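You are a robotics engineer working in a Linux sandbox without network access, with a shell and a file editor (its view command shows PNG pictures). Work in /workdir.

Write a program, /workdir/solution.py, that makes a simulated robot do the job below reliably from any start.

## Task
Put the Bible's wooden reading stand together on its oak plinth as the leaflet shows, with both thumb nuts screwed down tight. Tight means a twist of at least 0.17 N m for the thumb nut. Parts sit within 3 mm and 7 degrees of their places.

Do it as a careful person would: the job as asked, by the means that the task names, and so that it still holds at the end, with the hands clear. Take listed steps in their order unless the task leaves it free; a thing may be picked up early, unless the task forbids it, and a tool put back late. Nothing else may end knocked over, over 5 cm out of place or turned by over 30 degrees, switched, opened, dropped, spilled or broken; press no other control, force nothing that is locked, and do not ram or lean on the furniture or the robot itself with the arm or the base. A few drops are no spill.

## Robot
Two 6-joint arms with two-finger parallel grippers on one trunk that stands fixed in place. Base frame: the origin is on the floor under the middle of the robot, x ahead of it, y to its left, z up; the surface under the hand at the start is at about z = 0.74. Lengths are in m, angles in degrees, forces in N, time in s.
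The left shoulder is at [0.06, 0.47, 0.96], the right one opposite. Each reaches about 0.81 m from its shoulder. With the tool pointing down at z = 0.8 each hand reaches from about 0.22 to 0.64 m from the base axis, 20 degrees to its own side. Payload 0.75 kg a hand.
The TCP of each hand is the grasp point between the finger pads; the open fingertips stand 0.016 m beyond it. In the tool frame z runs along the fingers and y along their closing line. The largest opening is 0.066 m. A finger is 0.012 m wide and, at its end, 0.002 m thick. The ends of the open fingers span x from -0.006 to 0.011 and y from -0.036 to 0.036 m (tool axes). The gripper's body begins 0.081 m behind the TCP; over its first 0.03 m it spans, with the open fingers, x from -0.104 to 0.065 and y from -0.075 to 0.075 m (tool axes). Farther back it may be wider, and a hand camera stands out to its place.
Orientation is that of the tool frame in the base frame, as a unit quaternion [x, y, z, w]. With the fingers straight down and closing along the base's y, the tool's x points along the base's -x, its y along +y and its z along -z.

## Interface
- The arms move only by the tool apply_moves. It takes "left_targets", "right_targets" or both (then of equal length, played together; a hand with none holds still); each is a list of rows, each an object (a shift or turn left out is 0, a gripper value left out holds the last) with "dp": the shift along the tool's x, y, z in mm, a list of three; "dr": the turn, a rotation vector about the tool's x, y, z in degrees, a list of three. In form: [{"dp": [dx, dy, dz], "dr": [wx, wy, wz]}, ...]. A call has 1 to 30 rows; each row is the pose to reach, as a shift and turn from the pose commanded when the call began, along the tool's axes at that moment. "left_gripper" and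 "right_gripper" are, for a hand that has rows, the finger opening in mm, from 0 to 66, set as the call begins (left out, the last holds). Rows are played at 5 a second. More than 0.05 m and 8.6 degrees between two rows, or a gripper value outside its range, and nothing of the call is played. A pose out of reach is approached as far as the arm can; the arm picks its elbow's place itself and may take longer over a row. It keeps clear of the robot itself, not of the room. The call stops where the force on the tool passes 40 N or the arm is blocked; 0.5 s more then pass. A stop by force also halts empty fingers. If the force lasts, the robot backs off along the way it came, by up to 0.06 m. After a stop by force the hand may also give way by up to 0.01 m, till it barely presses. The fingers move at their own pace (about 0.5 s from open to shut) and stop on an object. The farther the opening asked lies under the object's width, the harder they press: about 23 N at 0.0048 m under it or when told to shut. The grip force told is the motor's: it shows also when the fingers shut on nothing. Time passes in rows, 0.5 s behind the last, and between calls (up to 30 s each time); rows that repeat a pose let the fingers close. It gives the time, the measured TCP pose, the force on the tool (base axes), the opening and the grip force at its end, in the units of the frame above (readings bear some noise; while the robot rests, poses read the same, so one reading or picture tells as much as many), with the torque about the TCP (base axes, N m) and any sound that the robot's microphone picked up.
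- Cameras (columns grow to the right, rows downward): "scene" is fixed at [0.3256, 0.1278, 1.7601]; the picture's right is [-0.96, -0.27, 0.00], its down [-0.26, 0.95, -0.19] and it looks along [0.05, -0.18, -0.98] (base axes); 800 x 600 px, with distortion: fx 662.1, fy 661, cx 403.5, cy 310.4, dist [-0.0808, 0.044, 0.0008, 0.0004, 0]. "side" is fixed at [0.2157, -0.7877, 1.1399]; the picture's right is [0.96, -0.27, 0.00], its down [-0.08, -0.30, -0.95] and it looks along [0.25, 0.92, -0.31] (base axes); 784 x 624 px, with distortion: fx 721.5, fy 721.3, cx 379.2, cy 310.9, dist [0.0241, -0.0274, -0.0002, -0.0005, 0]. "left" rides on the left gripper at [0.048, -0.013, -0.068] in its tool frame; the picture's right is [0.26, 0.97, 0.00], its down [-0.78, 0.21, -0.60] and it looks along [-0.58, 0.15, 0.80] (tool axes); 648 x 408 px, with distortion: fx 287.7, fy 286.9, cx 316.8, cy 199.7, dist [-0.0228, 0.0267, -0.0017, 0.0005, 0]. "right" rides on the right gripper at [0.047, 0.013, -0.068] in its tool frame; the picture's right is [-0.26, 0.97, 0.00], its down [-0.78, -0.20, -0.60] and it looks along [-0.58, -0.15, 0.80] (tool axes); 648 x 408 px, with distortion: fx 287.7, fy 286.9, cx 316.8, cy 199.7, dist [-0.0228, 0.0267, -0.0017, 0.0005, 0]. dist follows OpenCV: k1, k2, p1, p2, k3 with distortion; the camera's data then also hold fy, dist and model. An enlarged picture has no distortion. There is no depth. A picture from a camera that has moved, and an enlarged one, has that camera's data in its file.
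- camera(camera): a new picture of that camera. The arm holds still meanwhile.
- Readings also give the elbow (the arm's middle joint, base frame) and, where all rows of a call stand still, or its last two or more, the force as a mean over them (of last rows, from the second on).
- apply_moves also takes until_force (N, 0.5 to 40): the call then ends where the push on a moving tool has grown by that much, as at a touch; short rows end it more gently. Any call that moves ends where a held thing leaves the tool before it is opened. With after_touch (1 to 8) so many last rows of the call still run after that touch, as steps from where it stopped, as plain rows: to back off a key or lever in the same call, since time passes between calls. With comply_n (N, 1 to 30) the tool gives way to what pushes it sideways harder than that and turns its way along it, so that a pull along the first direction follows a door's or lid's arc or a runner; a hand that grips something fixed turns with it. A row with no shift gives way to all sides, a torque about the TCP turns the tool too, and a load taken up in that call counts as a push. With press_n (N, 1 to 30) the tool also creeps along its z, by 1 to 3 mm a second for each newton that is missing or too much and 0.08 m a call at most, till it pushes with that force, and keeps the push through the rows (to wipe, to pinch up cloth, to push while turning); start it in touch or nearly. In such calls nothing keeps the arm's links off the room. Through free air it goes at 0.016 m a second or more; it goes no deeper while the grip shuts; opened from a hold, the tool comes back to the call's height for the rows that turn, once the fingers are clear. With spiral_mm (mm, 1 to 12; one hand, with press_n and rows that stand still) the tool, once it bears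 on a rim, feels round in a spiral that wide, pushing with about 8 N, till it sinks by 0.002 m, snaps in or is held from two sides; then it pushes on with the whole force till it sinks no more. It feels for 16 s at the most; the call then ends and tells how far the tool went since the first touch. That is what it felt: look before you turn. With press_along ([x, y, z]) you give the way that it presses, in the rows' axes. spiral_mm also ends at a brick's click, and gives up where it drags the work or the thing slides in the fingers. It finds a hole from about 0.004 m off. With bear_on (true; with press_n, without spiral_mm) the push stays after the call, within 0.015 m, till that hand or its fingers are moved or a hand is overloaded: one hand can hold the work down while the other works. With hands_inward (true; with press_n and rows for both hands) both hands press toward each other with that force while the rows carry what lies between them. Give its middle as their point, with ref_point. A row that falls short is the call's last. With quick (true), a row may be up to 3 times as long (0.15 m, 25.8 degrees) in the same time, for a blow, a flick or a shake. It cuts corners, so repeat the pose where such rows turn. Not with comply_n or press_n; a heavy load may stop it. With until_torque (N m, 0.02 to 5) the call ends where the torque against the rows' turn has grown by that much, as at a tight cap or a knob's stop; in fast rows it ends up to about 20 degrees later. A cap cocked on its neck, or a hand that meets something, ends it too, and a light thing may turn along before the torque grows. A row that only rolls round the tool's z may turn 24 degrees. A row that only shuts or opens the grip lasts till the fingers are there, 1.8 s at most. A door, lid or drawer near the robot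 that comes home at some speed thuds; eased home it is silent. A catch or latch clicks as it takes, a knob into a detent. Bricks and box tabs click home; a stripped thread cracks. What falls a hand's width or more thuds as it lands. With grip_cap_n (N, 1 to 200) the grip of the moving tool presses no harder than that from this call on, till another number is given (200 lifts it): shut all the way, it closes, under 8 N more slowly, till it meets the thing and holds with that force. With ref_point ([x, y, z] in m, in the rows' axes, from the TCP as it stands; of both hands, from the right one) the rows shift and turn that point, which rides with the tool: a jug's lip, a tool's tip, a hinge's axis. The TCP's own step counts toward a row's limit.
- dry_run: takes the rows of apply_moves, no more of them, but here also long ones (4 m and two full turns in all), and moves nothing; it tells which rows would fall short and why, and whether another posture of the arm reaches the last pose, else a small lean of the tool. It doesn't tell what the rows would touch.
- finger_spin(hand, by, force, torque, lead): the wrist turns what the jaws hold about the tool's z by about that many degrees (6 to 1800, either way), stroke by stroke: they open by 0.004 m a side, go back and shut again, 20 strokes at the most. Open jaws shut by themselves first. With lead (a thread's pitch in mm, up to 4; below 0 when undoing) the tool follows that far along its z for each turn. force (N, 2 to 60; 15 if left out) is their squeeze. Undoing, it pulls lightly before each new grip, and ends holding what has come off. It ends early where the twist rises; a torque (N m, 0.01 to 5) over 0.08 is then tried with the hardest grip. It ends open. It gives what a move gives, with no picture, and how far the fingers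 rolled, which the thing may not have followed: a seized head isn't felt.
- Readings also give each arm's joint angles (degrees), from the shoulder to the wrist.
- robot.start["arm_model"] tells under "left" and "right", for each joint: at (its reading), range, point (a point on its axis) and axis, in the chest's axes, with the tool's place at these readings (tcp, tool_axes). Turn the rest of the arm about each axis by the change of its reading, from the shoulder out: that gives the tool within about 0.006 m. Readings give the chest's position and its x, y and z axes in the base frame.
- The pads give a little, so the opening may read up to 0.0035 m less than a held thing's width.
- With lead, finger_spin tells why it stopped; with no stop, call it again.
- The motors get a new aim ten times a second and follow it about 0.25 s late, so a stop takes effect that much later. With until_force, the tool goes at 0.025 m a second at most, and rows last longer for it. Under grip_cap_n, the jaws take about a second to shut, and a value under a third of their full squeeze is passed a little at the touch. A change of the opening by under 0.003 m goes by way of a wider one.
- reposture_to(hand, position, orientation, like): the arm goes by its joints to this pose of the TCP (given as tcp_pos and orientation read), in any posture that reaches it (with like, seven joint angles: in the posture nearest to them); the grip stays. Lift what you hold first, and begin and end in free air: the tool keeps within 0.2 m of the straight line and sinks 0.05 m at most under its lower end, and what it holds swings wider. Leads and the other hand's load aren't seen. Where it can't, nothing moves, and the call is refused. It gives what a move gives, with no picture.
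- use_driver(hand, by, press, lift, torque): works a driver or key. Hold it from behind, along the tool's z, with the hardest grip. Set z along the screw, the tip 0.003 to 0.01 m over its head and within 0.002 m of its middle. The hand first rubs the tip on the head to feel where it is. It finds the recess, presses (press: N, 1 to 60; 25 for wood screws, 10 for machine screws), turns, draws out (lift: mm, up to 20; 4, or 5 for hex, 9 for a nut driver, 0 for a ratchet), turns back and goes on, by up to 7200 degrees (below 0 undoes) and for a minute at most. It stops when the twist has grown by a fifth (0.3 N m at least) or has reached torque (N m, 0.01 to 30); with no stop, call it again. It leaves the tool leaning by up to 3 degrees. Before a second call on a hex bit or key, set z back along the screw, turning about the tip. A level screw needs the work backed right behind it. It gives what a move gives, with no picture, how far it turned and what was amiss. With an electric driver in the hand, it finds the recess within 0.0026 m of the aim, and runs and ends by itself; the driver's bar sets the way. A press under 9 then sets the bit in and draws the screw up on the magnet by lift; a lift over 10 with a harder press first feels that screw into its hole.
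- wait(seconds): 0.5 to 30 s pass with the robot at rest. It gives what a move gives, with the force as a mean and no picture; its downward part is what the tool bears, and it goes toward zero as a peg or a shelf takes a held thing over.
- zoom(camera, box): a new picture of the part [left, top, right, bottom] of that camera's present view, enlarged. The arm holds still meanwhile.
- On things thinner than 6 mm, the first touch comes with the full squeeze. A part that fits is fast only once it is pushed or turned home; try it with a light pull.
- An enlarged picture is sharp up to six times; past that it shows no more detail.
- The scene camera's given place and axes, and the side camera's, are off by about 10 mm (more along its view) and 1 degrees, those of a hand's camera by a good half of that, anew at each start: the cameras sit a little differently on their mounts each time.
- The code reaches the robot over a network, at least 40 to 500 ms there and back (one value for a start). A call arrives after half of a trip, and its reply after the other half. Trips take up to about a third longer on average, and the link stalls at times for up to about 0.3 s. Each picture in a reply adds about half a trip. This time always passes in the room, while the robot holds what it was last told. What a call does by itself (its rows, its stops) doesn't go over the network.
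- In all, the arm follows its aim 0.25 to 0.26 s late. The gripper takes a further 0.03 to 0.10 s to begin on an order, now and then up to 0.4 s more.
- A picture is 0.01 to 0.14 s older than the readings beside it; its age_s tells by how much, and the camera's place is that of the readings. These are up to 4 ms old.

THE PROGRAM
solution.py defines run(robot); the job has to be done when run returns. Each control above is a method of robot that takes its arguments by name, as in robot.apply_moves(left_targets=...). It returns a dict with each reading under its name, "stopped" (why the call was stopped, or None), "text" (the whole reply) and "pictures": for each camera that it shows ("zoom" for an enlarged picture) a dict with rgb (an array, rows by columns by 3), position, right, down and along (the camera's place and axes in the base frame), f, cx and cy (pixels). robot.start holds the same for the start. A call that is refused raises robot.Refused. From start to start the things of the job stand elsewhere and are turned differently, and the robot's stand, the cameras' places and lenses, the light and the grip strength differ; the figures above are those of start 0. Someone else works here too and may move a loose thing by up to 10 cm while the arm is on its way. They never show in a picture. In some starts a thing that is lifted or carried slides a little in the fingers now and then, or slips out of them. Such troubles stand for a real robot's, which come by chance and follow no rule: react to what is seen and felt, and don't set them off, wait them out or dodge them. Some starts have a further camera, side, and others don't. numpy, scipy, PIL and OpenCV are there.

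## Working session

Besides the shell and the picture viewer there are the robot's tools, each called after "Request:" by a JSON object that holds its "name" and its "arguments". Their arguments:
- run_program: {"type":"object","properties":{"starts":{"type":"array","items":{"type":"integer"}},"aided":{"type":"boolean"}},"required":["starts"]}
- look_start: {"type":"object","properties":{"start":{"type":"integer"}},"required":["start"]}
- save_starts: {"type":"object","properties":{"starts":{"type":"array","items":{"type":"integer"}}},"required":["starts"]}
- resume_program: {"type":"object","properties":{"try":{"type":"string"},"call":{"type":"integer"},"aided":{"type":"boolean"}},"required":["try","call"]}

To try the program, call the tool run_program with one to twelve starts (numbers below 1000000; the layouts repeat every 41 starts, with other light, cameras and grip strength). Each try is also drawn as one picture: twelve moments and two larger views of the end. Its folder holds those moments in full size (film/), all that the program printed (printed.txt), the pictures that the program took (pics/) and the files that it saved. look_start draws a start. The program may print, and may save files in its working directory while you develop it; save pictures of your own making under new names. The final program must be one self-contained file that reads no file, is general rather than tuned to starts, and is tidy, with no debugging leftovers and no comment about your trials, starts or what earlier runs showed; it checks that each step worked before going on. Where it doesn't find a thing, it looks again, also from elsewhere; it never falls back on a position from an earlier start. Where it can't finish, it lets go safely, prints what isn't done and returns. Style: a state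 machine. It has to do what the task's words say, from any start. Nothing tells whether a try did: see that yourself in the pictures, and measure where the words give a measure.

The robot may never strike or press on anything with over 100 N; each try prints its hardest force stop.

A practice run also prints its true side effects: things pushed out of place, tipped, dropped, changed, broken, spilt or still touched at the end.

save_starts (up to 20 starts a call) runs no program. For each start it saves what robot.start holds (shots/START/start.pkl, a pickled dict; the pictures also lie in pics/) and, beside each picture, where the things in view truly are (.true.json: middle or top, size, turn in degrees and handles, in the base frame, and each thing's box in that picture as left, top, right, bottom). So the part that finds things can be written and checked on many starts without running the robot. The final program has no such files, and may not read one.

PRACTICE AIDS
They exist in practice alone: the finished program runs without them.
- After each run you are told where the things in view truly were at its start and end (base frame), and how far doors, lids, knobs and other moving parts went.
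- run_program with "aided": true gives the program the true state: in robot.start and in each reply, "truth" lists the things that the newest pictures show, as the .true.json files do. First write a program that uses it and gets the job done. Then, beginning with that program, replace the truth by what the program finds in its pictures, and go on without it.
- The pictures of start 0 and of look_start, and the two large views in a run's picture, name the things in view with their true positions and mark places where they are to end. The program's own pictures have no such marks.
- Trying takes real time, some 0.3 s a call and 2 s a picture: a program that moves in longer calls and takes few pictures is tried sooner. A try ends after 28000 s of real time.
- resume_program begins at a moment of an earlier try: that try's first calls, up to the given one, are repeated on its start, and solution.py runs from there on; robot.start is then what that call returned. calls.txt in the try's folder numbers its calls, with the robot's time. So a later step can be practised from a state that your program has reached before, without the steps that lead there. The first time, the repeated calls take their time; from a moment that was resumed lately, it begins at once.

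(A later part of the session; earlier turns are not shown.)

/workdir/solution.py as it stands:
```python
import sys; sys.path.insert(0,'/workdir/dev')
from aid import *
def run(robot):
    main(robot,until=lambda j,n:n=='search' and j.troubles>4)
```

View /tmp/m.png

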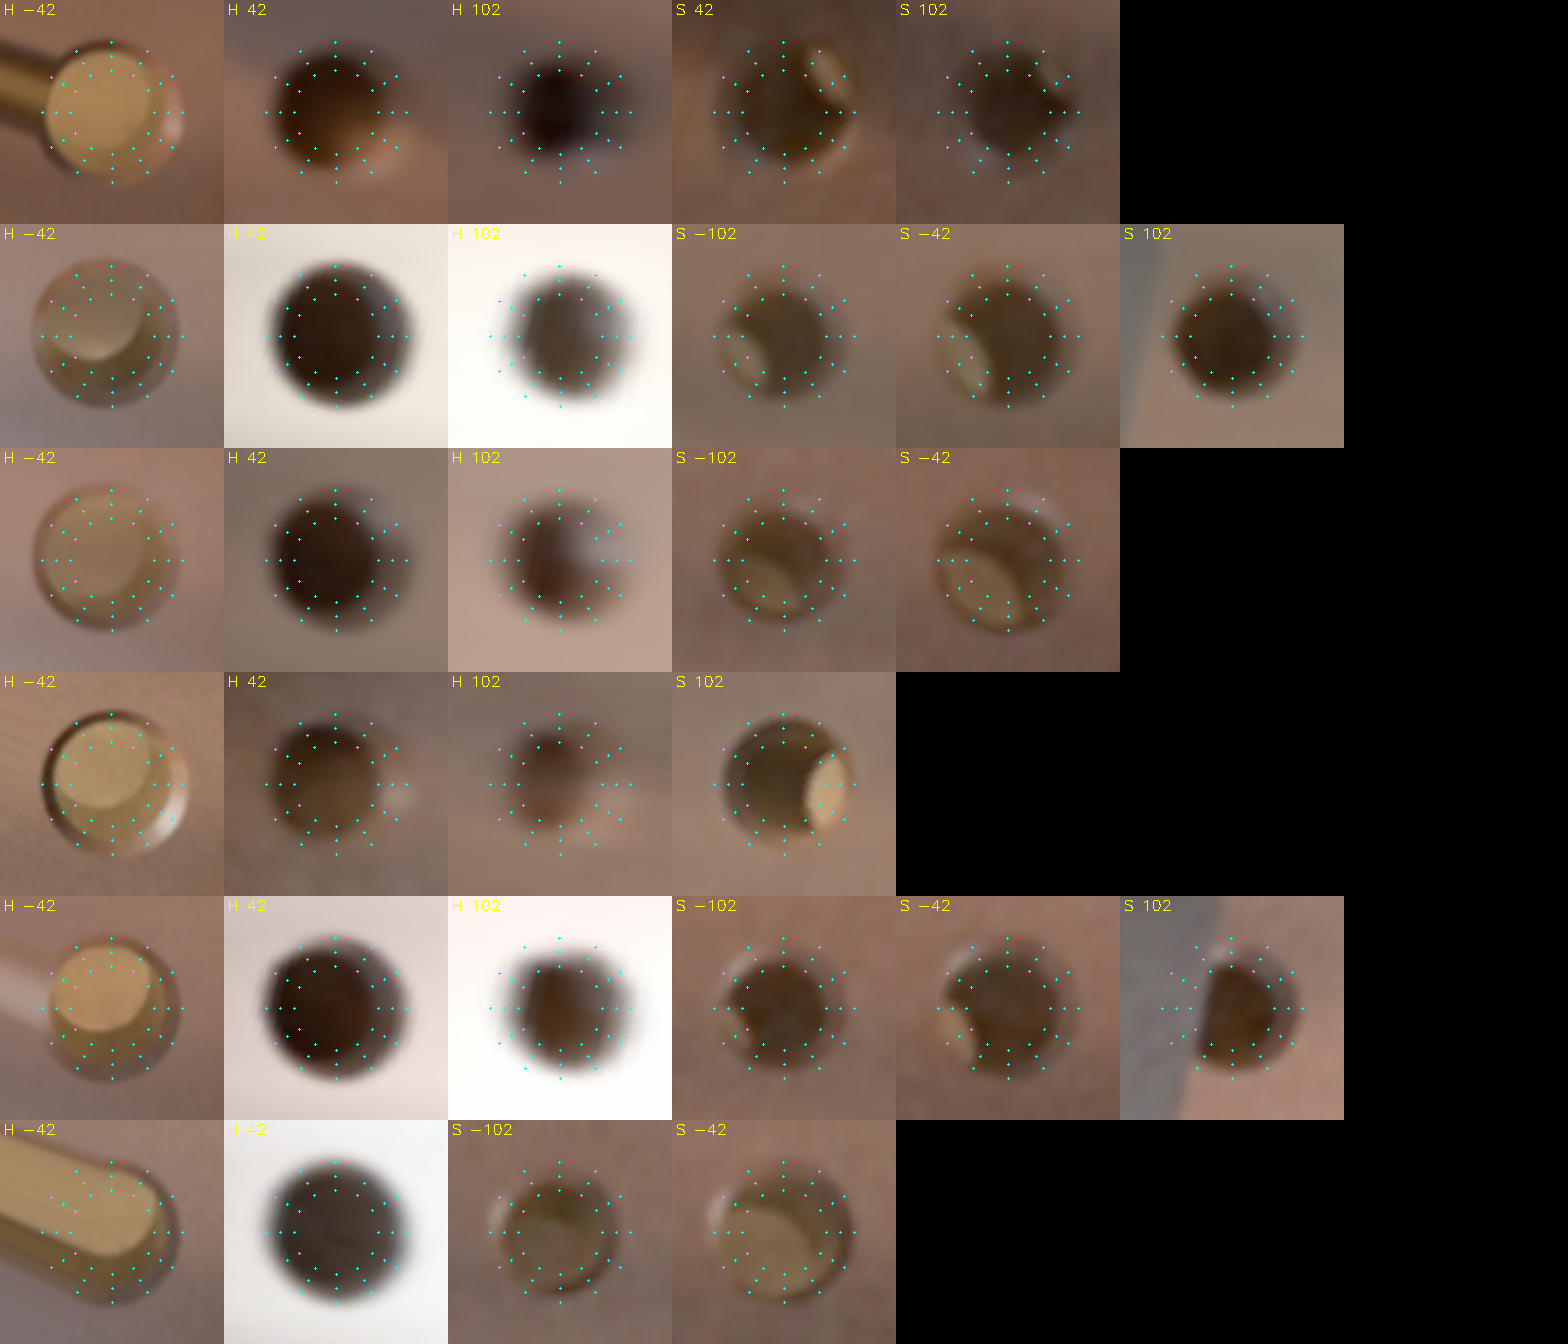

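```bash
cd /workdir; wc -l src/*; cat dev/build.sh dev/go.sh dev/lg.sh; cat src/a_geom.py src/b_shape.py
```

```text
   106 src/a_geom.py
   116 src/b_shape.py
   266 src/c_parts.py
   329 src/d_fit.py
   207 src/e_arm.py
   245 src/f_world.py
   231 src/g_find.py
   276 src/h_plan.py
   256 src/i_moves.py
   287 src/j_job.py
  2319 total
#!/bin/bash
cat /workdir/src/[a-z]_*.py > /workdir/solution.py; python3 -m py_compile /workdir/solution.py && wc -l /workdir/solution.py
#!/bin/bash
# usage: go.sh "main args"
cat > /workdir/solution.py <<F
import sys; sys.path.insert(0,'/workdir/dev')
from aid import *
def run(robot):
    main(robot,$1)
F
#!/bin/bash
# lg.sh RUN from to [kinds to keep] : condensed log
python3 - "$@" <<'P'
import sys,re,glob
a,b=int(sys.argv[2]),int(sys.argv[3]); keep=sys.argv[4].split(',') if len(sys.argv)>4 else None
for l in open(sorted(glob.glob('/workdir/runs/%s*/log.txt'%sys.argv[1]),key=lambda f:len(f))[0]):
    m=re.search(r'[#L](\d+)',l)
    if not m or not a<=int(m.group(1))<=b or re.search(r'== .* (route|choose|count)',l): continue
    if keep: l=re.sub(r' (PL|le|nu|si|ra|pe|BL|CR)\d+:[\d./]+(\([-\d ]+\))?',lambda m:m.group(0) if m.group(1) in keep else '',l)
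    l=re.sub(r'press_n=\S+ spiral_mm=\S+ press_along=\[.*?\]','SPIRAL',l); l=re.sub(r'the \w+ tool went since the first touch:','went',l); l=re.sub(r'(left|right)_gripper','g',l)
    print(re.sub(r' +',' ',l.strip())[:200])
P
import copy
import functools
import itertools
from collections import namedtuple

import cv2
import numpy as np
from scipy.spatial import ConvexHull
from scipy.spatial.transform import Rotation

MM = 0.001
DEG = np.pi / 180
EX, EY, EZ = np.eye(3)
TABLE = 0.74


# ---------------------------------------------------------------- geometry

def frame(rotation=None, place=(0, 0, 0)):
    pose = np.eye(4)
    if rotation is not None:
        pose[:3, :3] = rotation
    pose[:3, 3] = place
    return pose


def shift(x=0.0, y=0.0, z=0.0):
    return frame(None, (x, y, z))


def turn(vector):
    return Rotation.from_rotvec(vector).as_matrix()


def turn_vector(rotation):
    return Rotation.from_matrix(rotation).as_rotvec()


def spin(axis, angle, about=(0, 0, 0)):
    """The motion that turns by an angle round an axis through a point."""
    rotation = turn(np.asarray(axis, float) * angle)
    return frame(rotation, about - rotation @ about)


def inverse(pose):
    return frame(pose[:3, :3].T, -pose[:3, :3].T @ pose[:3, 3])


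def rigid(pose):
    """A pose freed of rounding errors."""
    return frame(turn(turn_vector(pose[:3, :3])), pose[:3, 3])


def carry(pose, points):
    return np.asarray(points, float) @ pose[:3, :3].T + pose[:3, 3]


def unit(vectors):
    vectors = np.asarray(vectors, float)
    return vectors / (np.linalg.norm(vectors, axis=-1, keepdims=True) + 1e-12)


def length(vector):
    return float(np.linalg.norm(vector))


def wrap(angle, period=2 * np.pi):
    return (angle + period / 2) % period - period / 2


def heading(vector):
    return float(np.arctan2(vector[1], vector[0]))


def flat_pose(x, y, z, yaw):
    return frame(turn(EZ * yaw), (x, y, z))


def between(a, b, share):
    rotation = a[:3, :3] @ turn(share * turn_vector(a[:3, :3].T @ b[:3, :3]))
    return frame(rotation, a[:3, 3] + share * (b[:3, 3] - a[:3, 3]))


def apart(a, b):
    """Distance and angle between two poses."""
    return length(a[:3, 3] - b[:3, 3]), length(turn_vector(a[:3, :3].T @ b[:3, :3]))


def difference(a, b):
    """The shift and the turn, along the base's axes, that lead from pose b to pose a."""
    return np.r_[a[:3, 3] - b[:3, 3], turn_vector(a[:3, :3] @ b[:3, :3].T)]


def raised(pose, height):
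    return shift(z=height) @ pose


def backed(pose, distance):
    """A tool pose drawn back along the fingers."""
    return pose @ shift(z=-distance)


def across(axis):
    """Two unit vectors at right angles to an axis and to each other."""
    first = unit(np.cross(axis, EX if abs(axis[0]) < 0.8 else EY))
    return first, np.cross(axis, first)


# ------------------------------------------------------------------ shapes

MAT, OAK, WALNUT, BRASS, WHITE, BLACK = range(6)
# Each material as (log red/green, log green/blue, log brightness).
COLOURS = np.array([(-0.14, 0.03, 0.0), (0.28, 0.45, 0.0), (0.33, 0.2, -0.55),
                    (0.2, 0.95, 0.0), (0.0, 0.0, 0.35), (-0.02, -0.03, -0.95)])


class Shape:
    """A thing as convex solids, which hide what is behind, and as edges. Built in mm."""

    def __init__(self, material):
        self.material = material
        self.solids, self.cones = [], []
        self.points, self.tangents, self.pits = (np.zeros((0, 3)) for _ in range(3))

    def solid(self, corners, material=None):
        corners = np.asarray(corners, float) * MM
        planes = np.unique(ConvexHull(corners).equations.round(7), axis=0)
        middle = corners.mean(0)
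        radius = np.linalg.norm(corners - middle, axis=1).max()
        self.solids.append((planes, middle, radius, material or self.material, corners))

    def edge(self, points, tangents, pits):
        self.points = np.vstack([self.points, points * MM])
        self.tangents = np.vstack([self.tangents, np.broadcast_to(tangents, points.shape)])
        self.pits = np.vstack([self.pits, np.broadcast_to(pits, points.shape)])

    def line(self, a, b, pit=(0, 0, 0), spacing=2.5):
        """A straight edge; pit points to its darker side where it is the rim of a hollow."""
        a, b = np.array(a, float), np.array(b, float)
        count = max(1, round(length(b - a) / spacing))
        self.edge(a + np.outer((np.arange(count) + 0.5) / count, b - a), unit(b - a), pit)

    def ring(self, centre, axis, radius, pit=False):
        u, v = across(axis)
        angles = np.linspace(0, 2 * np.pi, max(16, round(radius * 3)), endpoint=False)
        out = np.outer(np.cos(angles), u) + np.outer(np.sin(angles), v)
        self.edge(centre + radius * out, np.cross(axis, out), -out * pit)

    def box(self, low, high):
        (x0, y0, z0), (x1, y1, z1) = low, high
        outline = [(x0, y0), (x1, y0), (x1, y1), (x0, y1)]
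        self.solid([(x, y, z) for x, y in outline for z in (z0, z1)])
        for a, b in zip(outline, outline[1:] + outline[:1]):
            self.line((*a, z0), (*b, z0))
            self.line((*a, z1), (*b, z1))
            self.line((*a, z0), (*a, z1))

    def plate(self, outline, half):
        """The edges of a (y, z) outline drawn out along x."""
        for a, b in zip(outline, outline[1:] + outline[:1]):
            self.line((-half, *a), (-half, *b))
            self.line((half, *a), (half, *b))
            self.line((-half, *a), (half, *a))

    def slot(self, x, y, z, half_x, half_y):
        outline = [(-half_x, -half_y), (half_x, -half_y), (half_x, half_y), (-half_x, half_y)]
        for a, b in zip(outline, outline[1:] + outline[:1]):
            inward = -unit((a[0] + b[0], a[1] + b[1], 0))
            self.line((x + a[0], y + a[1], z), (x + b[0], y + b[1], z), inward)

    def turned(self, foot, axis, profile, material=None, rings=()):
        """A round body from (place along the axis, radius) pairs."""
        u, v = across(axis)
        angles = np.arange(16) * np.pi / 8
        out = np.outer(np.cos(angles), u) + np.outer(np.sin(angles), v)
        for (s0, r0), (s1, r1) in zip(profile, profile[1:]):
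            a, b = foot + axis * s0, foot + axis * s1
            if s1 > s0:
                self.solid(np.vstack([a + r0 * out, b + r1 * out]), material)
                self.cones.append((a * MM, b * MM, r0 * MM, r1 * MM))
        for s, radius in profile:
            if s in rings:
                self.ring(foot + axis * s, axis, radius)

    @functools.cache
    def skin(self, spacing=2 * MM):
        """Points all over the faces of the solids."""
        points = []
        for *_, corners in self.solids:
            for face in corners[ConvexHull(corners).simplices]:
                sides = np.linalg.norm(np.roll(face, 1, axis=0) - np.roll(face, 2, axis=0), axis=1)
                apex, a, b = np.roll(face, -sides.argmin(), axis=0)
                base = np.linspace(a, b, 2 + int(sides.min() / spacing))
                points.append(np.linspace(base, apex, 2 + int(sides.max() / spacing)).reshape(-1, 3))
        points = np.vstack(points)
        kept = np.unique(np.round(points / (0.7 * spacing)), axis=0, return_index=True)[1]
        return np.vstack([points[kept]] + [solid[-1] for solid in self.solids if len(solid[-1]) <= 12])

    def distance(self, points):
        """About how far the nearest of these points lies outside the solids."""
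        return min((points @ planes[:, :3].T + planes[:, 3]).max(1).min() for planes, *_ in self.solids)

    def edges(self, eye):
        """Points, tangents and pit sides of all edges, with the outlines seen from eye."""
        points, tangents = [self.points], [self.tangents]
        for a, b, r0, r1 in self.cones:
            height, axis = length(b - a), unit(b - a)
            level = (eye - a) @ axis
            out = eye - a - level * axis
            cosine = (r0 + (r1 - r0) * level / height) / (length(out) + 1e-9)
            if abs(cosine) > 0.95:
                continue
            count = max(1, round(height / min(3 * MM, max(1.2 * MM, height / 20))))
            shares = (np.arange(count) + 0.5) / count
            for sign in (1, -1):
                way = cosine * unit(out) + sign * np.sqrt(1 - cosine ** 2) * np.cross(axis, unit(out))
                start, end = a + r0 * way, b + r1 * way
                points.append(start + np.outer(shares, end - start))
                tangents.append(np.tile(unit(end - start), (count, 1)))
        points = np.vstack(points)
        pits = np.vstack([self.pits, np.zeros((len(points) - len(self.pits), 3))])
        return points, np.vstack(tangents), pits
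```

```bash
cd /workdir; cat src/c_parts.py src/d_fit.py
```

```text
STUDS = [(-102, -58), (102, -58)]
SLOTS = [(-85, 20), (85, 20)]
NOTCHES = [(-29, 42.3), (5, 76.3), (39, 110.3)]
PEG_HOLES = [-42, 42]
ORIGIN = np.zeros(3)


def plinth_shape():
    shape = Shape(OAK)
    shape.box((-120, -80, 0), (120, 80, 19))
    for x, y in SLOTS:
        shape.slot(x, y, 19, 7.0, 40.8)
    for x, y in STUDS:
        shape.turned(np.array([x, y, 0]), EZ, [(19, 2.8), (42, 2.8), (44, 1.8)], BRASS, rings=(44,))
    return shape


def ledge_shape():
    shape = Shape(WALNUT)
    shape.box((-120, -19, 0), (120, 19, 14))
    for x, _ in STUDS:
        shape.ring(np.array([x, 0, 14]), EZ, 4.5, pit=True)
    for x in PEG_HOLES:
        shape.ring(np.array([x, 0, 14]), EZ, 5.0, pit=True)
    return shape


def nut_shape():
    shape = Shape(BRASS)
    shape.turned(ORIGIN, EZ, [(0, 7.5), (4, 7.5), (4, 12.2), (15, 12.2)], rings=(0, 4, 15))
    for z in (0, 15):
        shape.ring(z * EZ, EZ, 3.0, pit=True)
    return shape


def side_shape():
    shape = Shape(OAK)

    def piece(outline):
        shape.solid([(x, y, z) for x in (-6, 6) for y, z in outline])

    tooth = [(-55, 12), (-55, 33.5)]
    outline = [(40, 12), (40, 0), (-40, 0), (-40, 12)] + tooth
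    piece([(y, z) for y in (-40, 40) for z in (0, 13)])
    for y, z in NOTCHES:
        front, back = [(y - 8, z + 9), (y - 5.7, z + 7)], [(y + 5.7, z + 19.5), (y + 8, z + 25)]
        piece(tooth + front + [(y - 5.7, 12)])
        piece([(y - 7, 12), (y - 7, z), (55, z), (55, 12)])
        outline += front + [(y - 5.7, z), (y + 5.7, z)] + back
        tooth = [(y + 5.7, 12)] + back
    horn = [(52, 140), (55, 140), (55, 12)]
    piece(tooth + horn)
    shape.plate(outline + horn, 6)
    return shape


def rail_shape():
    shape = Shape(WALNUT)
    end = [(77, 7.85), (79, 5), (91.5, 5), (93.5, 7.85), (104, 7.85), (106, 6.5)]
    shape.turned(ORIGIN, EX, [(-s, r) for s, r in end[::-1]] + end, rings=(-106, -93.5, -77, 77, 93.5, 106))
    return shape


def peg_shape():
    shape = Shape(BRASS)
    profile = [(0, 3), (2, 3.9), (12, 3.9), (12, 6.4), (29, 6.4), (34, 4), (45, 4), (49.5, 6.4), (53, 6.4), (58, 3.3)]
    shape.turned(ORIGIN, EZ, profile, rings=(0, 12, 58))
    return shape


def block_shape():
    shape = Shape(WHITE)
    shape.box((-95, -55, 0), (95, 55, 18))
    return shape


def cradle_shape():
    shape = Shape(WHITE)
    shape.box((-60, -72, 0), (60, 72, 4))
    for low, high in ((-60, -48), (48, 60)):
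        shape.solid([(x, y, z) for x in (low, high) for y in (-72, 72) for z in (0, 12)])
        for start, end in ((-72, -57), (-39, -9), (9, 39), (57, 72)):
            shape.box((low, start, 4), (high, end, 21))
    return shape


def finger_shape(opening):
    """Both fingers in the tool frame, at an opening in m."""
    return fingers_apart(round(opening / MM * 2) / 2)


@functools.cache
def fingers_apart(millimetres):
    shape = Shape(BLACK)
    for sign in (1, -1):
        def at(x, y, z):
            return x, sign * (y + millimetres / 2), z
        tip = [at(x, y, 16) for x in (8.5, -1.3) for y in (0, 1.6)]
        root = [at(x, y, -24) for x in (16.5, -15.5) for y in (3.8, 19.1)]
        shape.solid(tip + root)
        shape.solid(root + [at(x, y, z) for x, z in ((20, -35), (-23, -47)) for y in (4, 23)])
        shape.solid([at(x, y, z) for x, z in ((20, -35), (27, -44), (31, -56), (28, -80), (-35, -80), (-23, -47))
                     for y in (5, 25)])
        for a, b in ((tip[0], tip[2]), (tip[0], tip[1]), (tip[1], root[1]), (tip[2], root[2])):
            shape.line(a, b, spacing=1.5 if b in tip else 3)
    return shape


def palm_shape():
    """The gripper's body, camera, housing and wrist in the tool frame."""
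    shape = Shape(BLACK)
    for xs, ys, zs in (((-30, 30), (-75, 75), (-110, -78)), ((30, 66), (-26, 26), (-104, -74)),
                       ((-116, -30), (-26, 26), (-142, -81)), ((-30, 30), (-30, 30), (-230, -110))):
        shape.solid([(x, y, z) for x in xs for y in ys for z in zs])
    return shape


def link_shape():
    shape = Shape(BLACK)
    shape.turned(ORIGIN, EZ, [(-45, 45), (345, 45)])
    return shape


def nominal_mount(side):
    """The hand camera's pose in the tool frame; side is 1 for the left hand, -1 for the right."""
    axes = np.array([(0.2559 * side, 0.9667, 0), (-0.7757, 0.2053 * side, -0.5967), (-0.5769, 0.1529 * side, 0.8025)])
    return rigid(frame(axes.T, (0.0475, -0.0127 * side, -0.0675)))


PLINTH, LEDGE, NUT, SIDE, RAIL, PEG = (
    plinth_shape(), ledge_shape(), nut_shape(), side_shape(), rail_shape(), peg_shape())
BLOCK, CRADLE, PALM, LINK = block_shape(), cradle_shape(), palm_shape(), link_shape()


# ------------------------------------------------------------------ grasps

class Grasp:
    """A pose of the tool in a part's frame, given by where the fingertips' middle goes (mm)."""

    def __init__(self, tips, approach, closing, width, cost, room=9, off_axis=3.5):
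        rotation = np.array([np.cross(closing, approach), closing, approach]).T
        self.pose = frame(rotation, (np.asarray(tips, float) - rotation @ (off_axis, 0, 16)) * MM)
        self.width, self.cost = width * MM, cost
        self.opening = min(width + 2 * room, 66) * MM

    def moved_to(self, pose):
        grasp = copy.copy(self)
        grasp.pose, grasp.cost = pose, 0.0
        return grasp

    def narrowed(self):
        grasp = copy.copy(self)
        grasp.opening = min(self.opening, self.width + 8 * MM)
        return grasp


def leaning(degrees, way):
    """The direction that leans from straight down towards a level one."""
    return np.sin(degrees * DEG) * way - np.cos(degrees * DEG) * EZ


def plinth_grasps():
    return [Grasp((end * 105.7, y, 10), leaning(tilt, EY), sign * EX, 28.7, abs(tilt) / 20 + abs(y) / 40, room=3.5)
            for end in (1, -1) for y in (-2, 20, 42) for tilt in range(-48, 49, 12) for sign in (1, -1)]


def ledge_grasps(places=(0, -20, 20), height=2.8):
    return [Grasp((x, 0, height + abs(tilt) / 12), leaning(tilt, EX), EY, 38, abs(tilt) / 15 + abs(x) / 15, off_axis=0)
            for x in places for tilt in range(-45, 46, 15)]


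def nut_grasps():
    upright = [Grasp((0, 0, 4.5), -EZ, EY, 24, 0, off_axis=0)]
    slanted = [Grasp(9.5 * EZ + 4 * leaning(tilt, EX), leaning(tilt, EX), EY, 24, 1 + min(abs(tilt), 180 - abs(tilt)) / 20)
               for tilt in (-135, -155, 180, 155, 135, -90, 90, -45, -25, 25, 45)]
    return upright + slanted


def side_grasps():
    spots = [(-38, 30), (-15, 32), (-13, 52), (-10, 66), (15, 35), (15, 55), (22, 74), (22, 90), (42, 50), (42, 75), (44, 98)]
    grasps = []
    for sign in (1, -1):
        for y, z in spots:
            for tilt in range(-180, 180, 12):
                way = leaning(tilt, EY)
                cost = np.hypot(y - 10, (z - 60) / 2) / 25 + min(abs(tilt), 60) / 60
                grasps.append(Grasp((0, y, z) + 8 * way, way, sign * EX, 12, cost, room=10))
        for face in (1, -1):
            for tilt in range(-40, 41, 20):
                way = face * np.cos(tilt * DEG) * EX + np.sin(tilt * DEG) * EZ
                tips = (face * (3.5 - abs(tilt) / 14), 32.85, 88 + tilt / 10)
                grasps.append(Grasp(tips, way, sign * EY, 44.3, 4 + abs(tilt) / 20, room=3))
    kept, lens = [], nominal_mount(1)[:3, 3] * (1, 0, 1)
    for grasp in grasps:
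        points = carry(inverse(grasp.pose), SIDE.skin(6 * MM))
        view = np.linalg.norm(points - lens, axis=1).min()
        grasp.cost += max(0, 45 * MM - view) / (20 * MM)
        if PALM.distance(points) > 7 * MM and view > 25 * MM:
            kept.append(grasp)
    return kept


def rail_grasps(places=(0, -30, 30, -65, 65), depths=(9, 5.5)):
    return [Grasp((x, 0, abs(tilt) / 12 - depth), leaning(tilt, EX), EY, 16,
                  (9 - depth) / 7 + abs(tilt) / 20 + abs(x) / 20, room=8)
            for x in places for tilt in range(-45, 46, 15) for depth in depths]


def peg_grasps():
    body = [Grasp(height * EZ + depth * leaning(tilt, EX), leaning(tilt, EX), EY, 12.8,
                  cost + abs(abs(tilt) - 30) / 40 + (tilt < 0), room=8)
            for tilt in (0, 20, 35, 48, 58, 75, 90, 110, 130, -20, -35, -48, -58, -75, -90, -110, -130)
            for height, depth, cost in ((22.5, 6, 0), (21, 3.5, 1))]
    head = [Grasp(51.5 * EZ + 5 * leaning(tilt, EX), leaning(tilt, EX), EY, 12.8, 2.5 + abs(tilt) / 60 + (tilt < 0) / 2, room=8)
            for tilt in (0, 20, 35, 48, 60, 90, -20, -35, -48, -60, -90)]
    return body + head


def turns(axis, count):
    return [spin(axis, 2 * np.pi * k / count) for k in range(count)]


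def lying(axis, degrees, height):
    return shift(z=height * MM) @ spin(axis, degrees * DEG)


class Kind:
    """A kind of thing: its grasps, the turns that leave it alike, and the ways it can rest."""

    def __init__(self, name, shape, grasps=(), alike=(np.eye(4),), rests=(np.eye(4),), entry=0, home=4.8,
                 seen_from_above=False, seats=(), spare_grasps=()):
        self.name, self.shape, self.grasps, self.alike, self.rests = name, shape, grasps, alike, rests
        self.cramped_grasps = [grasp.narrowed() for grasp in (*grasps, *spare_grasps)]
        self.seats = seats  # the kinds that it holds ready, and where
        self.entry = entry * MM  # how far above its place it first meets its counterpart
        self.home = home * MM  # how near to its place it has to sink to count as being in
        self.seen_from_above = seen_from_above  # whether it shows past the hand that holds it


plinth_kind = Kind("plinth", PLINTH, plinth_grasps())
ledge_kind = Kind("ledge bar", LEDGE, ledge_grasps(), turns(EZ, 2), entry=25, seen_from_above=True,
                  spare_grasps=ledge_grasps((0, -30, 30, -55, 55, -75, 75, -95, 95), 5))
nut_kind = Kind("thumb nut", NUT, nut_grasps(), turns(EZ, 12), entry=4.5, home=2.2,
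                rests=[np.eye(4), lying(EX, 180, 15)] + [lying(EX, way, 12) @ shift(z=-0.009) for way in (90, -90)])
side_kind = Kind("notched side", SIDE, side_grasps(), entry=12, seen_from_above=True,
                 rests=[lying(EY, way, 6) @ shift(z=-0.06) for way in (90, -90)] + [np.eye(4)])
rail_kind = Kind("round rail", RAIL, rail_grasps(), [a @ b for a in turns(EX, 24) for b in turns(EZ, 2)],
                 [lying(EX, 0, 8)], entry=20, home=3, seen_from_above=True,
                 spare_grasps=rail_grasps((0, -30, 30, -65, 65), [3]) + rail_grasps((-99, 99), (5.5, 3)))
peg_kind = Kind("page peg", PEG, peg_grasps(), turns(EZ, 24), [lying(EY, 90, 6.4) @ shift(z=-0.029)], entry=12)
block_kind = Kind("parts block", BLOCK, seats=[(side_kind, shift(x * MM, 0, 6 * MM)) for x in (65, 5)]
                  + [(peg_kind, shift(-60 * MM, y * MM, 6 * MM)) for y in (28, -28)])
cradle_kind = Kind("rail cradle", CRADLE, seats=[(rail_kind, shift(0, y * MM, 20 * MM)) for y in (-48, 0, 48)])

HOLDERS = (plinth_kind, block_kind, cradle_kind)
NEEDED = {plinth_kind: 1, ledge_kind: 1, nut_kind: 2, side_kind: 2, rail_kind: 3, peg_kind: 2}
# The leaflet's steps: what goes where on the plinth.
STEPS = ([(ledge_kind, shift(0, STUDS[0][1] * MM, 19 * MM))]
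         + [(nut_kind, shift(x * MM, y * MM, 33 * MM)) for x, y in STUDS]
         + [(side_kind, shift(x * MM, y * MM, 7 * MM)) for x, y in SLOTS]
         + [(rail_kind, shift(0, (SLOTS[0][1] + y) * MM, (z + 12.5) * MM)) for y, z in NOTCHES]
         + [(peg_kind, shift(x * MM, STUDS[0][1] * MM, 21 * MM)) for x in PEG_HOLES])
NUT_TRAVEL = 6.5 * MM
plinth_kind.seats = STEPS + [(kind, raised(seat, NUT_TRAVEL)) for kind, seat in STEPS if kind is nut_kind]


# ----------------------------------------------- fitting shapes to pictures

class Slack:
    """What is unknown about a pose: shifts along and turns round three axes at a pivot."""

    def __init__(self, pivot, millimetres, degrees, axes=np.eye(3)):
        self.pivot, self.axes = np.array(pivot, float), axes
        self.scale = np.diag(np.r_[np.ones(3) * millimetres * MM, np.ones(3) * degrees * DEG])
        self.value, self.doubt = np.zeros(6), np.eye(6)

    def motion(self):
        step = self.scale @ self.value
        rotation = turn(self.axes @ step[3:])
        return frame(rotation, self.pivot + self.axes @ step[:3] - rotation @ self.pivot)

    def effect(self, points, gradients):
        """How the measures with these gradients at these points change with each unknown."""
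        arms = points - carry(self.motion(), self.pivot)
        return np.hstack([gradients @ self.axes, np.cross(arms, gradients) @ self.axes]) @ self.scale


class Placed:
    """Something with a guessed pose, moved by its slacks from the first to the last."""

    def __init__(self, guess, slacks=()):
        self.guess, self.slacks = guess, list(slacks)

    @property
    def pose(self):
        pose = self.guess
        for slack in self.slacks:
            pose = slack.motion() @ pose
        return pose


class Body(Placed):
    """A shape in the room. One that is not measured only hides others."""

    def __init__(self, shape, guess, slacks=(), measured=True, margin=0.0):
        super().__init__(guess, slacks)
        self.shape, self.measured, self.margin = shape, measured, margin
        self.support, self.seen = 0.0, 0.0


def camera_pose(picture):
    axes = np.array([picture["right"], picture["down"], picture["along"]], float).T
    return rigid(frame(axes, picture["position"]))


class View(Placed):
    """A picture, with the pose that its camera is thought to have."""

    def __init__(self, picture, guess=None, slacks=(), mat=None):
        super().__init__(camera_pose(picture) if guess is None else guess, slacks)
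        self.mat = mat
        self.focal = np.array([picture["f"], picture.get("fy", picture["f"])], float)
        self.centre = np.array([picture["cx"], picture["cy"]], float)
        self.distortion = np.array(picture.get("dist", np.zeros(5)), float)
        self.rgb = cv2.GaussianBlur(np.asarray(picture["rgb"], np.float32), (0, 0), 0.6)
        self.size = np.array(self.rgb.shape[1::-1])

    def pixels(self, local):
        """Pixels of points given in the camera's frame; far off for those out of its field."""
        depth = np.maximum(local[..., 2], 1e-4)
        x, y = local[..., 0] / depth, local[..., 1] / depth
        k1, k2, p1, p2, k3 = self.distortion
        r2 = np.minimum(x * x + y * y, 2.5)
        radial = 1 + r2 * (k1 + r2 * (k2 + r2 * k3))
        bent = np.stack([x * radial + 2 * p1 * x * y + p2 * (r2 + 2 * x * x),
                         y * radial + 2 * p2 * x * y + p1 * (r2 + 2 * y * y)], -1)
        return np.clip(bent * self.focal + self.centre, -1e4, 1e4)

    def project(self, points):
        return self.pixels(carry(inverse(self.pose), points))

    def inside(self, pixels, border=3):
        return np.all((pixels >= border) & (pixels <= self.size - 1 - border), axis=-1)

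    def sample(self, pixels):
        pixels = pixels.astype(np.float32)
        return cv2.remap(self.rgb, pixels[..., 0], pixels[..., 1], cv2.INTER_LINEAR,
                         borderMode=cv2.BORDER_REPLICATE)

    def read(self, image, points, outside):
        """The values of an image of this view at points in the room."""
        return self.at(image, self.project(points), outside)

    def at(self, image, pixels, outside):
        u, v = np.moveaxis(np.clip(pixels.round().astype(int), 0, self.size - 1), -1, 0)
        return np.where(self.inside(pixels, 0), image[v, u], outside)

    def covered(self, bodies, border=0):
        """Where the picture shows these bodies."""
        mask = np.zeros(self.size[::-1], np.uint8)
        for body in bodies:
            placing = inverse(self.pose) @ body.pose
            for *_, corners in body.shape.solids:
                local = carry(placing, corners)
                if local[:, 2].max() > 0.005:
                    cv2.fillConvexPoly(mask, cv2.convexHull(self.pixels(local).round().astype(np.int32)), 1)
        return grown(mask, border) > 0

    def mat_tone(self):
        """The mat's colour: the least red of the large areas on the table."""
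        xs, ys = np.meshgrid(np.arange(0.3, 0.7, 0.004), np.arange(-0.6, 0.4, 0.004))
        pixels = self.project(np.stack([xs, ys, np.full_like(xs, TABLE)], -1))
        tone = tones(self.sample(pixels))[self.inside(pixels)]
        tone = tone[tone[:, 2] > np.percentile(tone[:, 2], 75) - 0.6]
        middle = np.median(tone[tone[:, 0] <= np.percentile(tone[:, 0], 20)], axis=0)
        for _ in range(5):
            spread = np.linalg.norm((tone - middle)[:, :2], axis=1)
            middle = np.median(tone[spread <= max(0.04, np.percentile(spread, 5))], axis=0)
        return middle

    def materials(self):
        """Each pixel's material, by its hue round the grey point beside the mat's colour."""
        tone = tones(self.rgb) - self.mat
        red, yellow = tone[..., 0] - 0.12, tone[..., 1] + 0.045
        hue, strength = np.arctan2(yellow, red) / DEG, np.hypot(red, yellow)
        grey = np.where(tone[..., 2] > -0.4, WHITE, BLACK)
        return np.select([strength < 0.06, (hue > 112) | (hue < -165), strength < np.where(grey == BLACK, 0.13, 0.08),
                          hue > 67, hue > 43, hue > -20], [grey, MAT, grey, BRASS, OAK, WALNUT], grey)

    def greys(self):
        """Where the picture has no colour, as on the robot itself, with a small border."""
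        return grown(cv2.medianBlur((self.materials >= WHITE).astype(np.uint8), 3), 2) > 0

    def shows(self, material):
        """Where the picture may show a material; glare leaves brass almost white."""
        return (self.materials == material) | ((material == BRASS) & (self.rgb[..., :2].min(-1) > 245))

    def colour_match(self, body, others):
        """The share of a body's picture that has its colour."""
        eye = self.pose[:3, 3]
        points = carry(body.pose, body.shape.skin(4 * MM))[::1 + len(body.shape.skin(4 * MM)) // 400]
        points = points[cast(eye, points, others)[0] > 1]
        found = self.read(self.shows(body.shape.material), points, -1)
        return float(np.sum(found == 1) / (np.sum(found >= 0) + 1e-9))


def grown(image, radius):
    return cv2.dilate(image, cv2.getStructuringElement(cv2.MORPH_ELLIPSE, (2 * radius + 1,) * 2))


def tones(rgb):
    """Colours as (log red/green, log green/blue, log brightness)."""
    logs = np.log(rgb + 8)
    return np.stack([logs[..., 0] - logs[..., 1], logs[..., 1] - logs[..., 2],
                     np.log(rgb.mean(-1) + 8)], -1)


def cast(eye, targets, bodies, shrink=0.0):
    """For rays from eye through targets: the first hit's range (1 at the target), material, normal."""
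    reach = np.full(len(targets), np.inf)
    material = np.full(len(targets), MAT)
    normal = np.zeros((len(targets), 3))
    for body in bodies:
        pose = body.pose
        origin = carry(inverse(pose), eye)
        rays = (targets - eye) @ pose[:3, :3]
        ways = unit(rays)
        for planes, middle, radius, stuff, _ in body.shape.solids:
            offset = middle - origin
            near = np.flatnonzero(offset @ offset - (ways @ offset) ** 2 < (radius + body.margin) ** 2)
            if not len(near):
                continue
            slopes = rays[near] @ planes[:, :3].T + 1e-12
            ranges = -(planes[:, :3] @ origin + planes[:, 3] + shrink - body.margin) / slopes
            entries = np.where(slopes < 0, ranges, -np.inf)
            entry = entries.max(1)
            hit = (entry < np.where(slopes > 0, ranges, np.inf).min(1)) & (entry > 0) & (entry < reach[near])
            reach[near[hit]], material[near[hit]] = entry[hit], stuff
            normal[near[hit]] = planes[entries[hit].argmax(1), :3] @ pose[:3, :3].T
    return reach, material, normal


class Edges:
    """The model edges that a view should show, and the picture's edges near each of them."""

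    CHOICES = 4

    def __init__(self, view, bodies, slacks, radius):
        self.view = view
        camera = view.pose
        eye = camera[:3, 3]
        parts = []
        for index, body in enumerate(bodies):
            if body.measured:
                pose = body.pose
                points, tangents, pits = body.shape.edges(carry(inverse(pose), eye))
                parts.append(np.hstack([carry(pose, points), tangents @ pose[:3, :3].T,
                                        pits @ pose[:3, :3].T, np.full((len(points), 1), index)]))
        arms = [body for body in bodies if body.shape.material == BLACK and not body.measured]
        things = [body for body in bodies if body not in arms]
        table = np.vstack(parts + [np.zeros((0, 10))])
        table = table[view.inside(view.project(table[:, :3]))]
        table = table[cast(eye, table[:, :3], things, 0.25 * MM)[0] > 1]
        points, tangents, pits = table[:, :3], table[:, 3:6], table[:, 6:9]
        distance = np.linalg.norm(points - eye, axis=1)
        outward = np.cross(unit(points - eye), tangents)
        squareness = np.linalg.norm(outward, axis=1)
        outward = unit(outward)
        aside = outward * np.maximum(0.7 * MM, 1.5 * distance / view.focal[0])[:, None]
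        far_a, stuff_a, normal_a = cast(eye, points - aside, things)
        far_b, stuff_b, normal_b = cast(eye, points + aside, things)
        by_arm = ((cast(eye, points - aside, arms)[0] < far_a) | (cast(eye, points + aside, arms)[0] < far_b))

        contrast = COLOURS[stuff_b] - COLOURS[stuff_a]
        differ = stuff_a != stuff_b
        pit = np.sum(pits * outward, 1)
        is_pit = ~differ & (np.abs(pit) > 0.15) & (stuff_a != MAT)
        gap = np.abs(np.minimum(far_a, 9) - np.minimum(far_b, 9)) * distance
        crease = ~differ & (stuff_a != MAT) & ((np.sum(normal_a * normal_b, 1) < 0.75) | (gap > 15 * MM))
        contrast[is_pit] = np.outer(-np.sign(pit[is_pit]), (0, 0, 0.3))
        weight = np.select([differ, is_pit, crease], [1.0, 0.6, 0.4]) * np.clip(squareness * 1.5, 0, 1)
        own = np.array([body.shape.material for body in bodies])[table[:, 9].astype(int)]
        weight[((stuff_a == BLACK) | (stuff_b == BLACK)) != (own == BLACK)] = 0
        if arms:
            weight[by_arm & view.read(view.greys, points, True)] = 0
        weight[(own == BLACK) & ~differ] = 0
        weight[np.minimum(far_a, far_b) < 1 - 8 * MM / distance] = 0

        tops = [np.isin(stuff, (OAK, WALNUT)) & (normal[:, 2] > 0.95)
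                for stuff, normal in ((stuff_a, normal_a), (stuff_b, normal_b))]
        glossy = (tops[0] | tops[1]) & (eye[2] - points[:, 2] < 0.75 * distance)

        keep = weight > 0.1
        points, tangents, outward = points[keep], tangents[keep], outward[keep]
        self.points, self.weight, self.contrast = points, weight[keep], contrast[keep]
        self.owner, self.shiny, self.glossy = table[keep, 9].astype(int), own[keep] == BRASS, glossy[keep]
        self.by_arm = by_arm[keep]  # where the arm's rough outline leaves open whether the edge shows
        self.pixels = view.project(points)
        self.along = unit(view.project(points + 1e-4 * tangents) - self.pixels)
        self.normal = self.along[:, ::-1] * (1, -1)
        growth = np.sum((view.project(points + 1e-4 * outward) - self.pixels) * self.normal, 1) / 1e-4
        self.normal *= np.sign(growth)[:, None]
        gradients = outward * np.abs(growth)[:, None]
        self.jacobian = np.zeros((len(points), 6 * len(slacks)))
        for k, slack in enumerate(slacks):
            sign = np.array([(slack in body.slacks) - (slack in view.slacks) for body in bodies])
            self.jacobian[:, 6 * k:6 * k + 6] = slack.effect(points, gradients) * sign[self.owner, None]
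        self.offsets, self.strengths = self.search(radius)

    def search(self, radius):
        if not len(self.points):
            return np.zeros((0, self.CHOICES)), np.zeros((0, self.CHOICES))
        steps = np.arange(-radius - 3, radius + 4)
        line = self.pixels[:, None] + steps[:, None] * self.normal[:, None]
        rgb = sum(self.view.sample(line + t * self.along[:, None]) for t in (-2, -1, 0, 1, 2)) / 5
        tone = tones(rgb)
        glare = self.shiny[:, None] * np.clip((rgb[..., 0] - 235) / 18, 0, 1)
        tone[..., 1] += glare * np.maximum(0.7 - tone[..., 1], 0)
        slope = np.linalg.norm(rgb[:, 2:] - rgb[:, :-2], axis=2)
        before, here, after = slope[:, 1:-3], slope[:, 2:-2], slope[:, 3:-1]
        peak = (here >= before) & (here > after) & self.view.inside(line[:, 3:-3])
        refined = steps[3:-3] + 0.5 * (before - after) / np.minimum(before - 2 * here + after, -1e-6)
        change = (tone[:, 6:] + tone[:, 5:-1] - tone[:, :-6] - tone[:, 1:-5]) / 2
        sharp = tone[:, 4:-2, 2] - tone[:, 2:-4, 2]
        trust = np.where(np.abs(self.contrast[:, 2:]) > 0.7, (1, 1, 0.3), (1, 1, 0.08))
        template = self.contrast * trust
        match = np.einsum("nsc,nc->ns", change, template) / (np.sum(template * self.contrast, 1) + 1e-9)[:, None]
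        coloured = np.abs(self.contrast[:, :2]).sum(1) > 0
        shading = np.where(self.contrast[:, 2:] == 0, np.abs(sharp), sharp * np.sign(self.contrast[:, 2:]))
        strength = np.where(coloured[:, None], np.minimum(match * 1.6, 1) * np.minimum(here / 14, 1),
                            (shading - 0.03) / 0.14)
        washed_out = 0.7 * self.glossy[:, None] * np.clip((np.abs(sharp) - 0.03) / 0.14, 0, 1)
        strength = np.clip(strength, washed_out, 1) * peak
        if self.by_arm.any():
            strength[self.by_arm] *= ~self.view.at(self.view.greys, line[self.by_arm, 3:-3], True)
        rank = strength * (0.7 + 0.3 * here / (here.max(1, keepdims=True) + 1e-9))
        best = np.argsort(-rank * (1 - 0.3 * np.abs(steps[3:-3]) / radius), axis=1)[:, :self.CHOICES]
        return np.take_along_axis(refined * peak, best, 1), np.take_along_axis(rank, best, 1)


def settle(jacobian, weight, offsets, strengths, values, starts, widths):
    """Pulls each start to the nearest pose at which model and picture edges meet; gives the best."""
    size = len(values)
    steps = starts - values
    for width in widths:
        misses = offsets - (steps @ jacobian.T)[:, :, None]
        votes = strengths * np.exp(-0.5 * np.minimum((misses / width) ** 2, 40))
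        total = votes.sum(2)
        miss = (votes * misses).sum(2) / total.clip(1e-9)
        trust = weight * total / (total + 0.2) / (2 * width ** 2)
        information = (jacobian.T * trust[:, None]) @ jacobian + np.eye(size)
        pull = (trust * miss) @ jacobian - (values + steps)
        steps = steps + np.linalg.solve(information, pull[:, :, None])[:, :, 0]
    misses = offsets - (steps @ jacobian.T)[:, :, None]
    agreement = (strengths * np.exp(-0.5 * np.minimum((misses / max(1.5, widths[-1])) ** 2, 40))).max(2)
    best = np.argmax(agreement @ weight - 0.7 * np.sum((values + steps) ** 2, 1))
    return values + steps[best], agreement[best], information[best]


def fit(sights, radius=30):
    """Moves the slacks of (view, bodies) pairs till the shapes lie on the pictures' edges.

    Each body is left with how much of its edges was in sight (seen) and the share
    of those that the pictures bear out (support).
    """
    bodies = list(dict.fromkeys(body for _, shown in sights for body in shown))
    slacks = list(dict.fromkeys(s for placed in [view for view, _ in sights] + bodies for s in placed.slacks))
    random = np.random.default_rng(1)
    for reach in [r for r in (radius, radius // 2) if r > 8] + [8, 4]:
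        found = [Edges(view, shown, slacks, reach) for view, shown in sights]
        jacobian, weight, offsets, strengths = (
            np.concatenate([getattr(edges, name) for edges in found])
            for name in ("jacobian", "weight", "offsets", "strengths"))
        values = np.concatenate([slack.value for slack in slacks])
        starts = values[None]
        if reach > 8 and len(weight):
            scatter = random.normal(size=(15, len(values)))
            moved = np.sqrt(np.mean((scatter @ jacobian.T) ** 2))
            starts = np.vstack([starts, values + scatter * min(1.2, 0.45 * reach / (moved + 1e-9))])
        widths = np.geomspace(reach / 3.5, max(0.9, reach / 14), 9)
        values, agreement, information = settle(jacobian, weight, offsets, strengths, values, starts, widths)
        doubt = np.linalg.inv(information)
        for k, slack in enumerate(slacks):
            own = slice(6 * k, 6 * k + 6)
            slack.value, slack.doubt = values[own], doubt[own, own]
    owners = np.array([bodies.index(shown[k]) for edges, (_, shown) in zip(found, sights) for k in edges.owner])
    sure = ~np.concatenate([edges.by_arm for edges in found])
    for index, body in enumerate(bodies):
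        mine = sure & (owners == index)
        body.seen = float(weight[mine].sum())
        body.support = float(agreement[mine] @ weight[mine]) / (body.seen + 1e-9)
```

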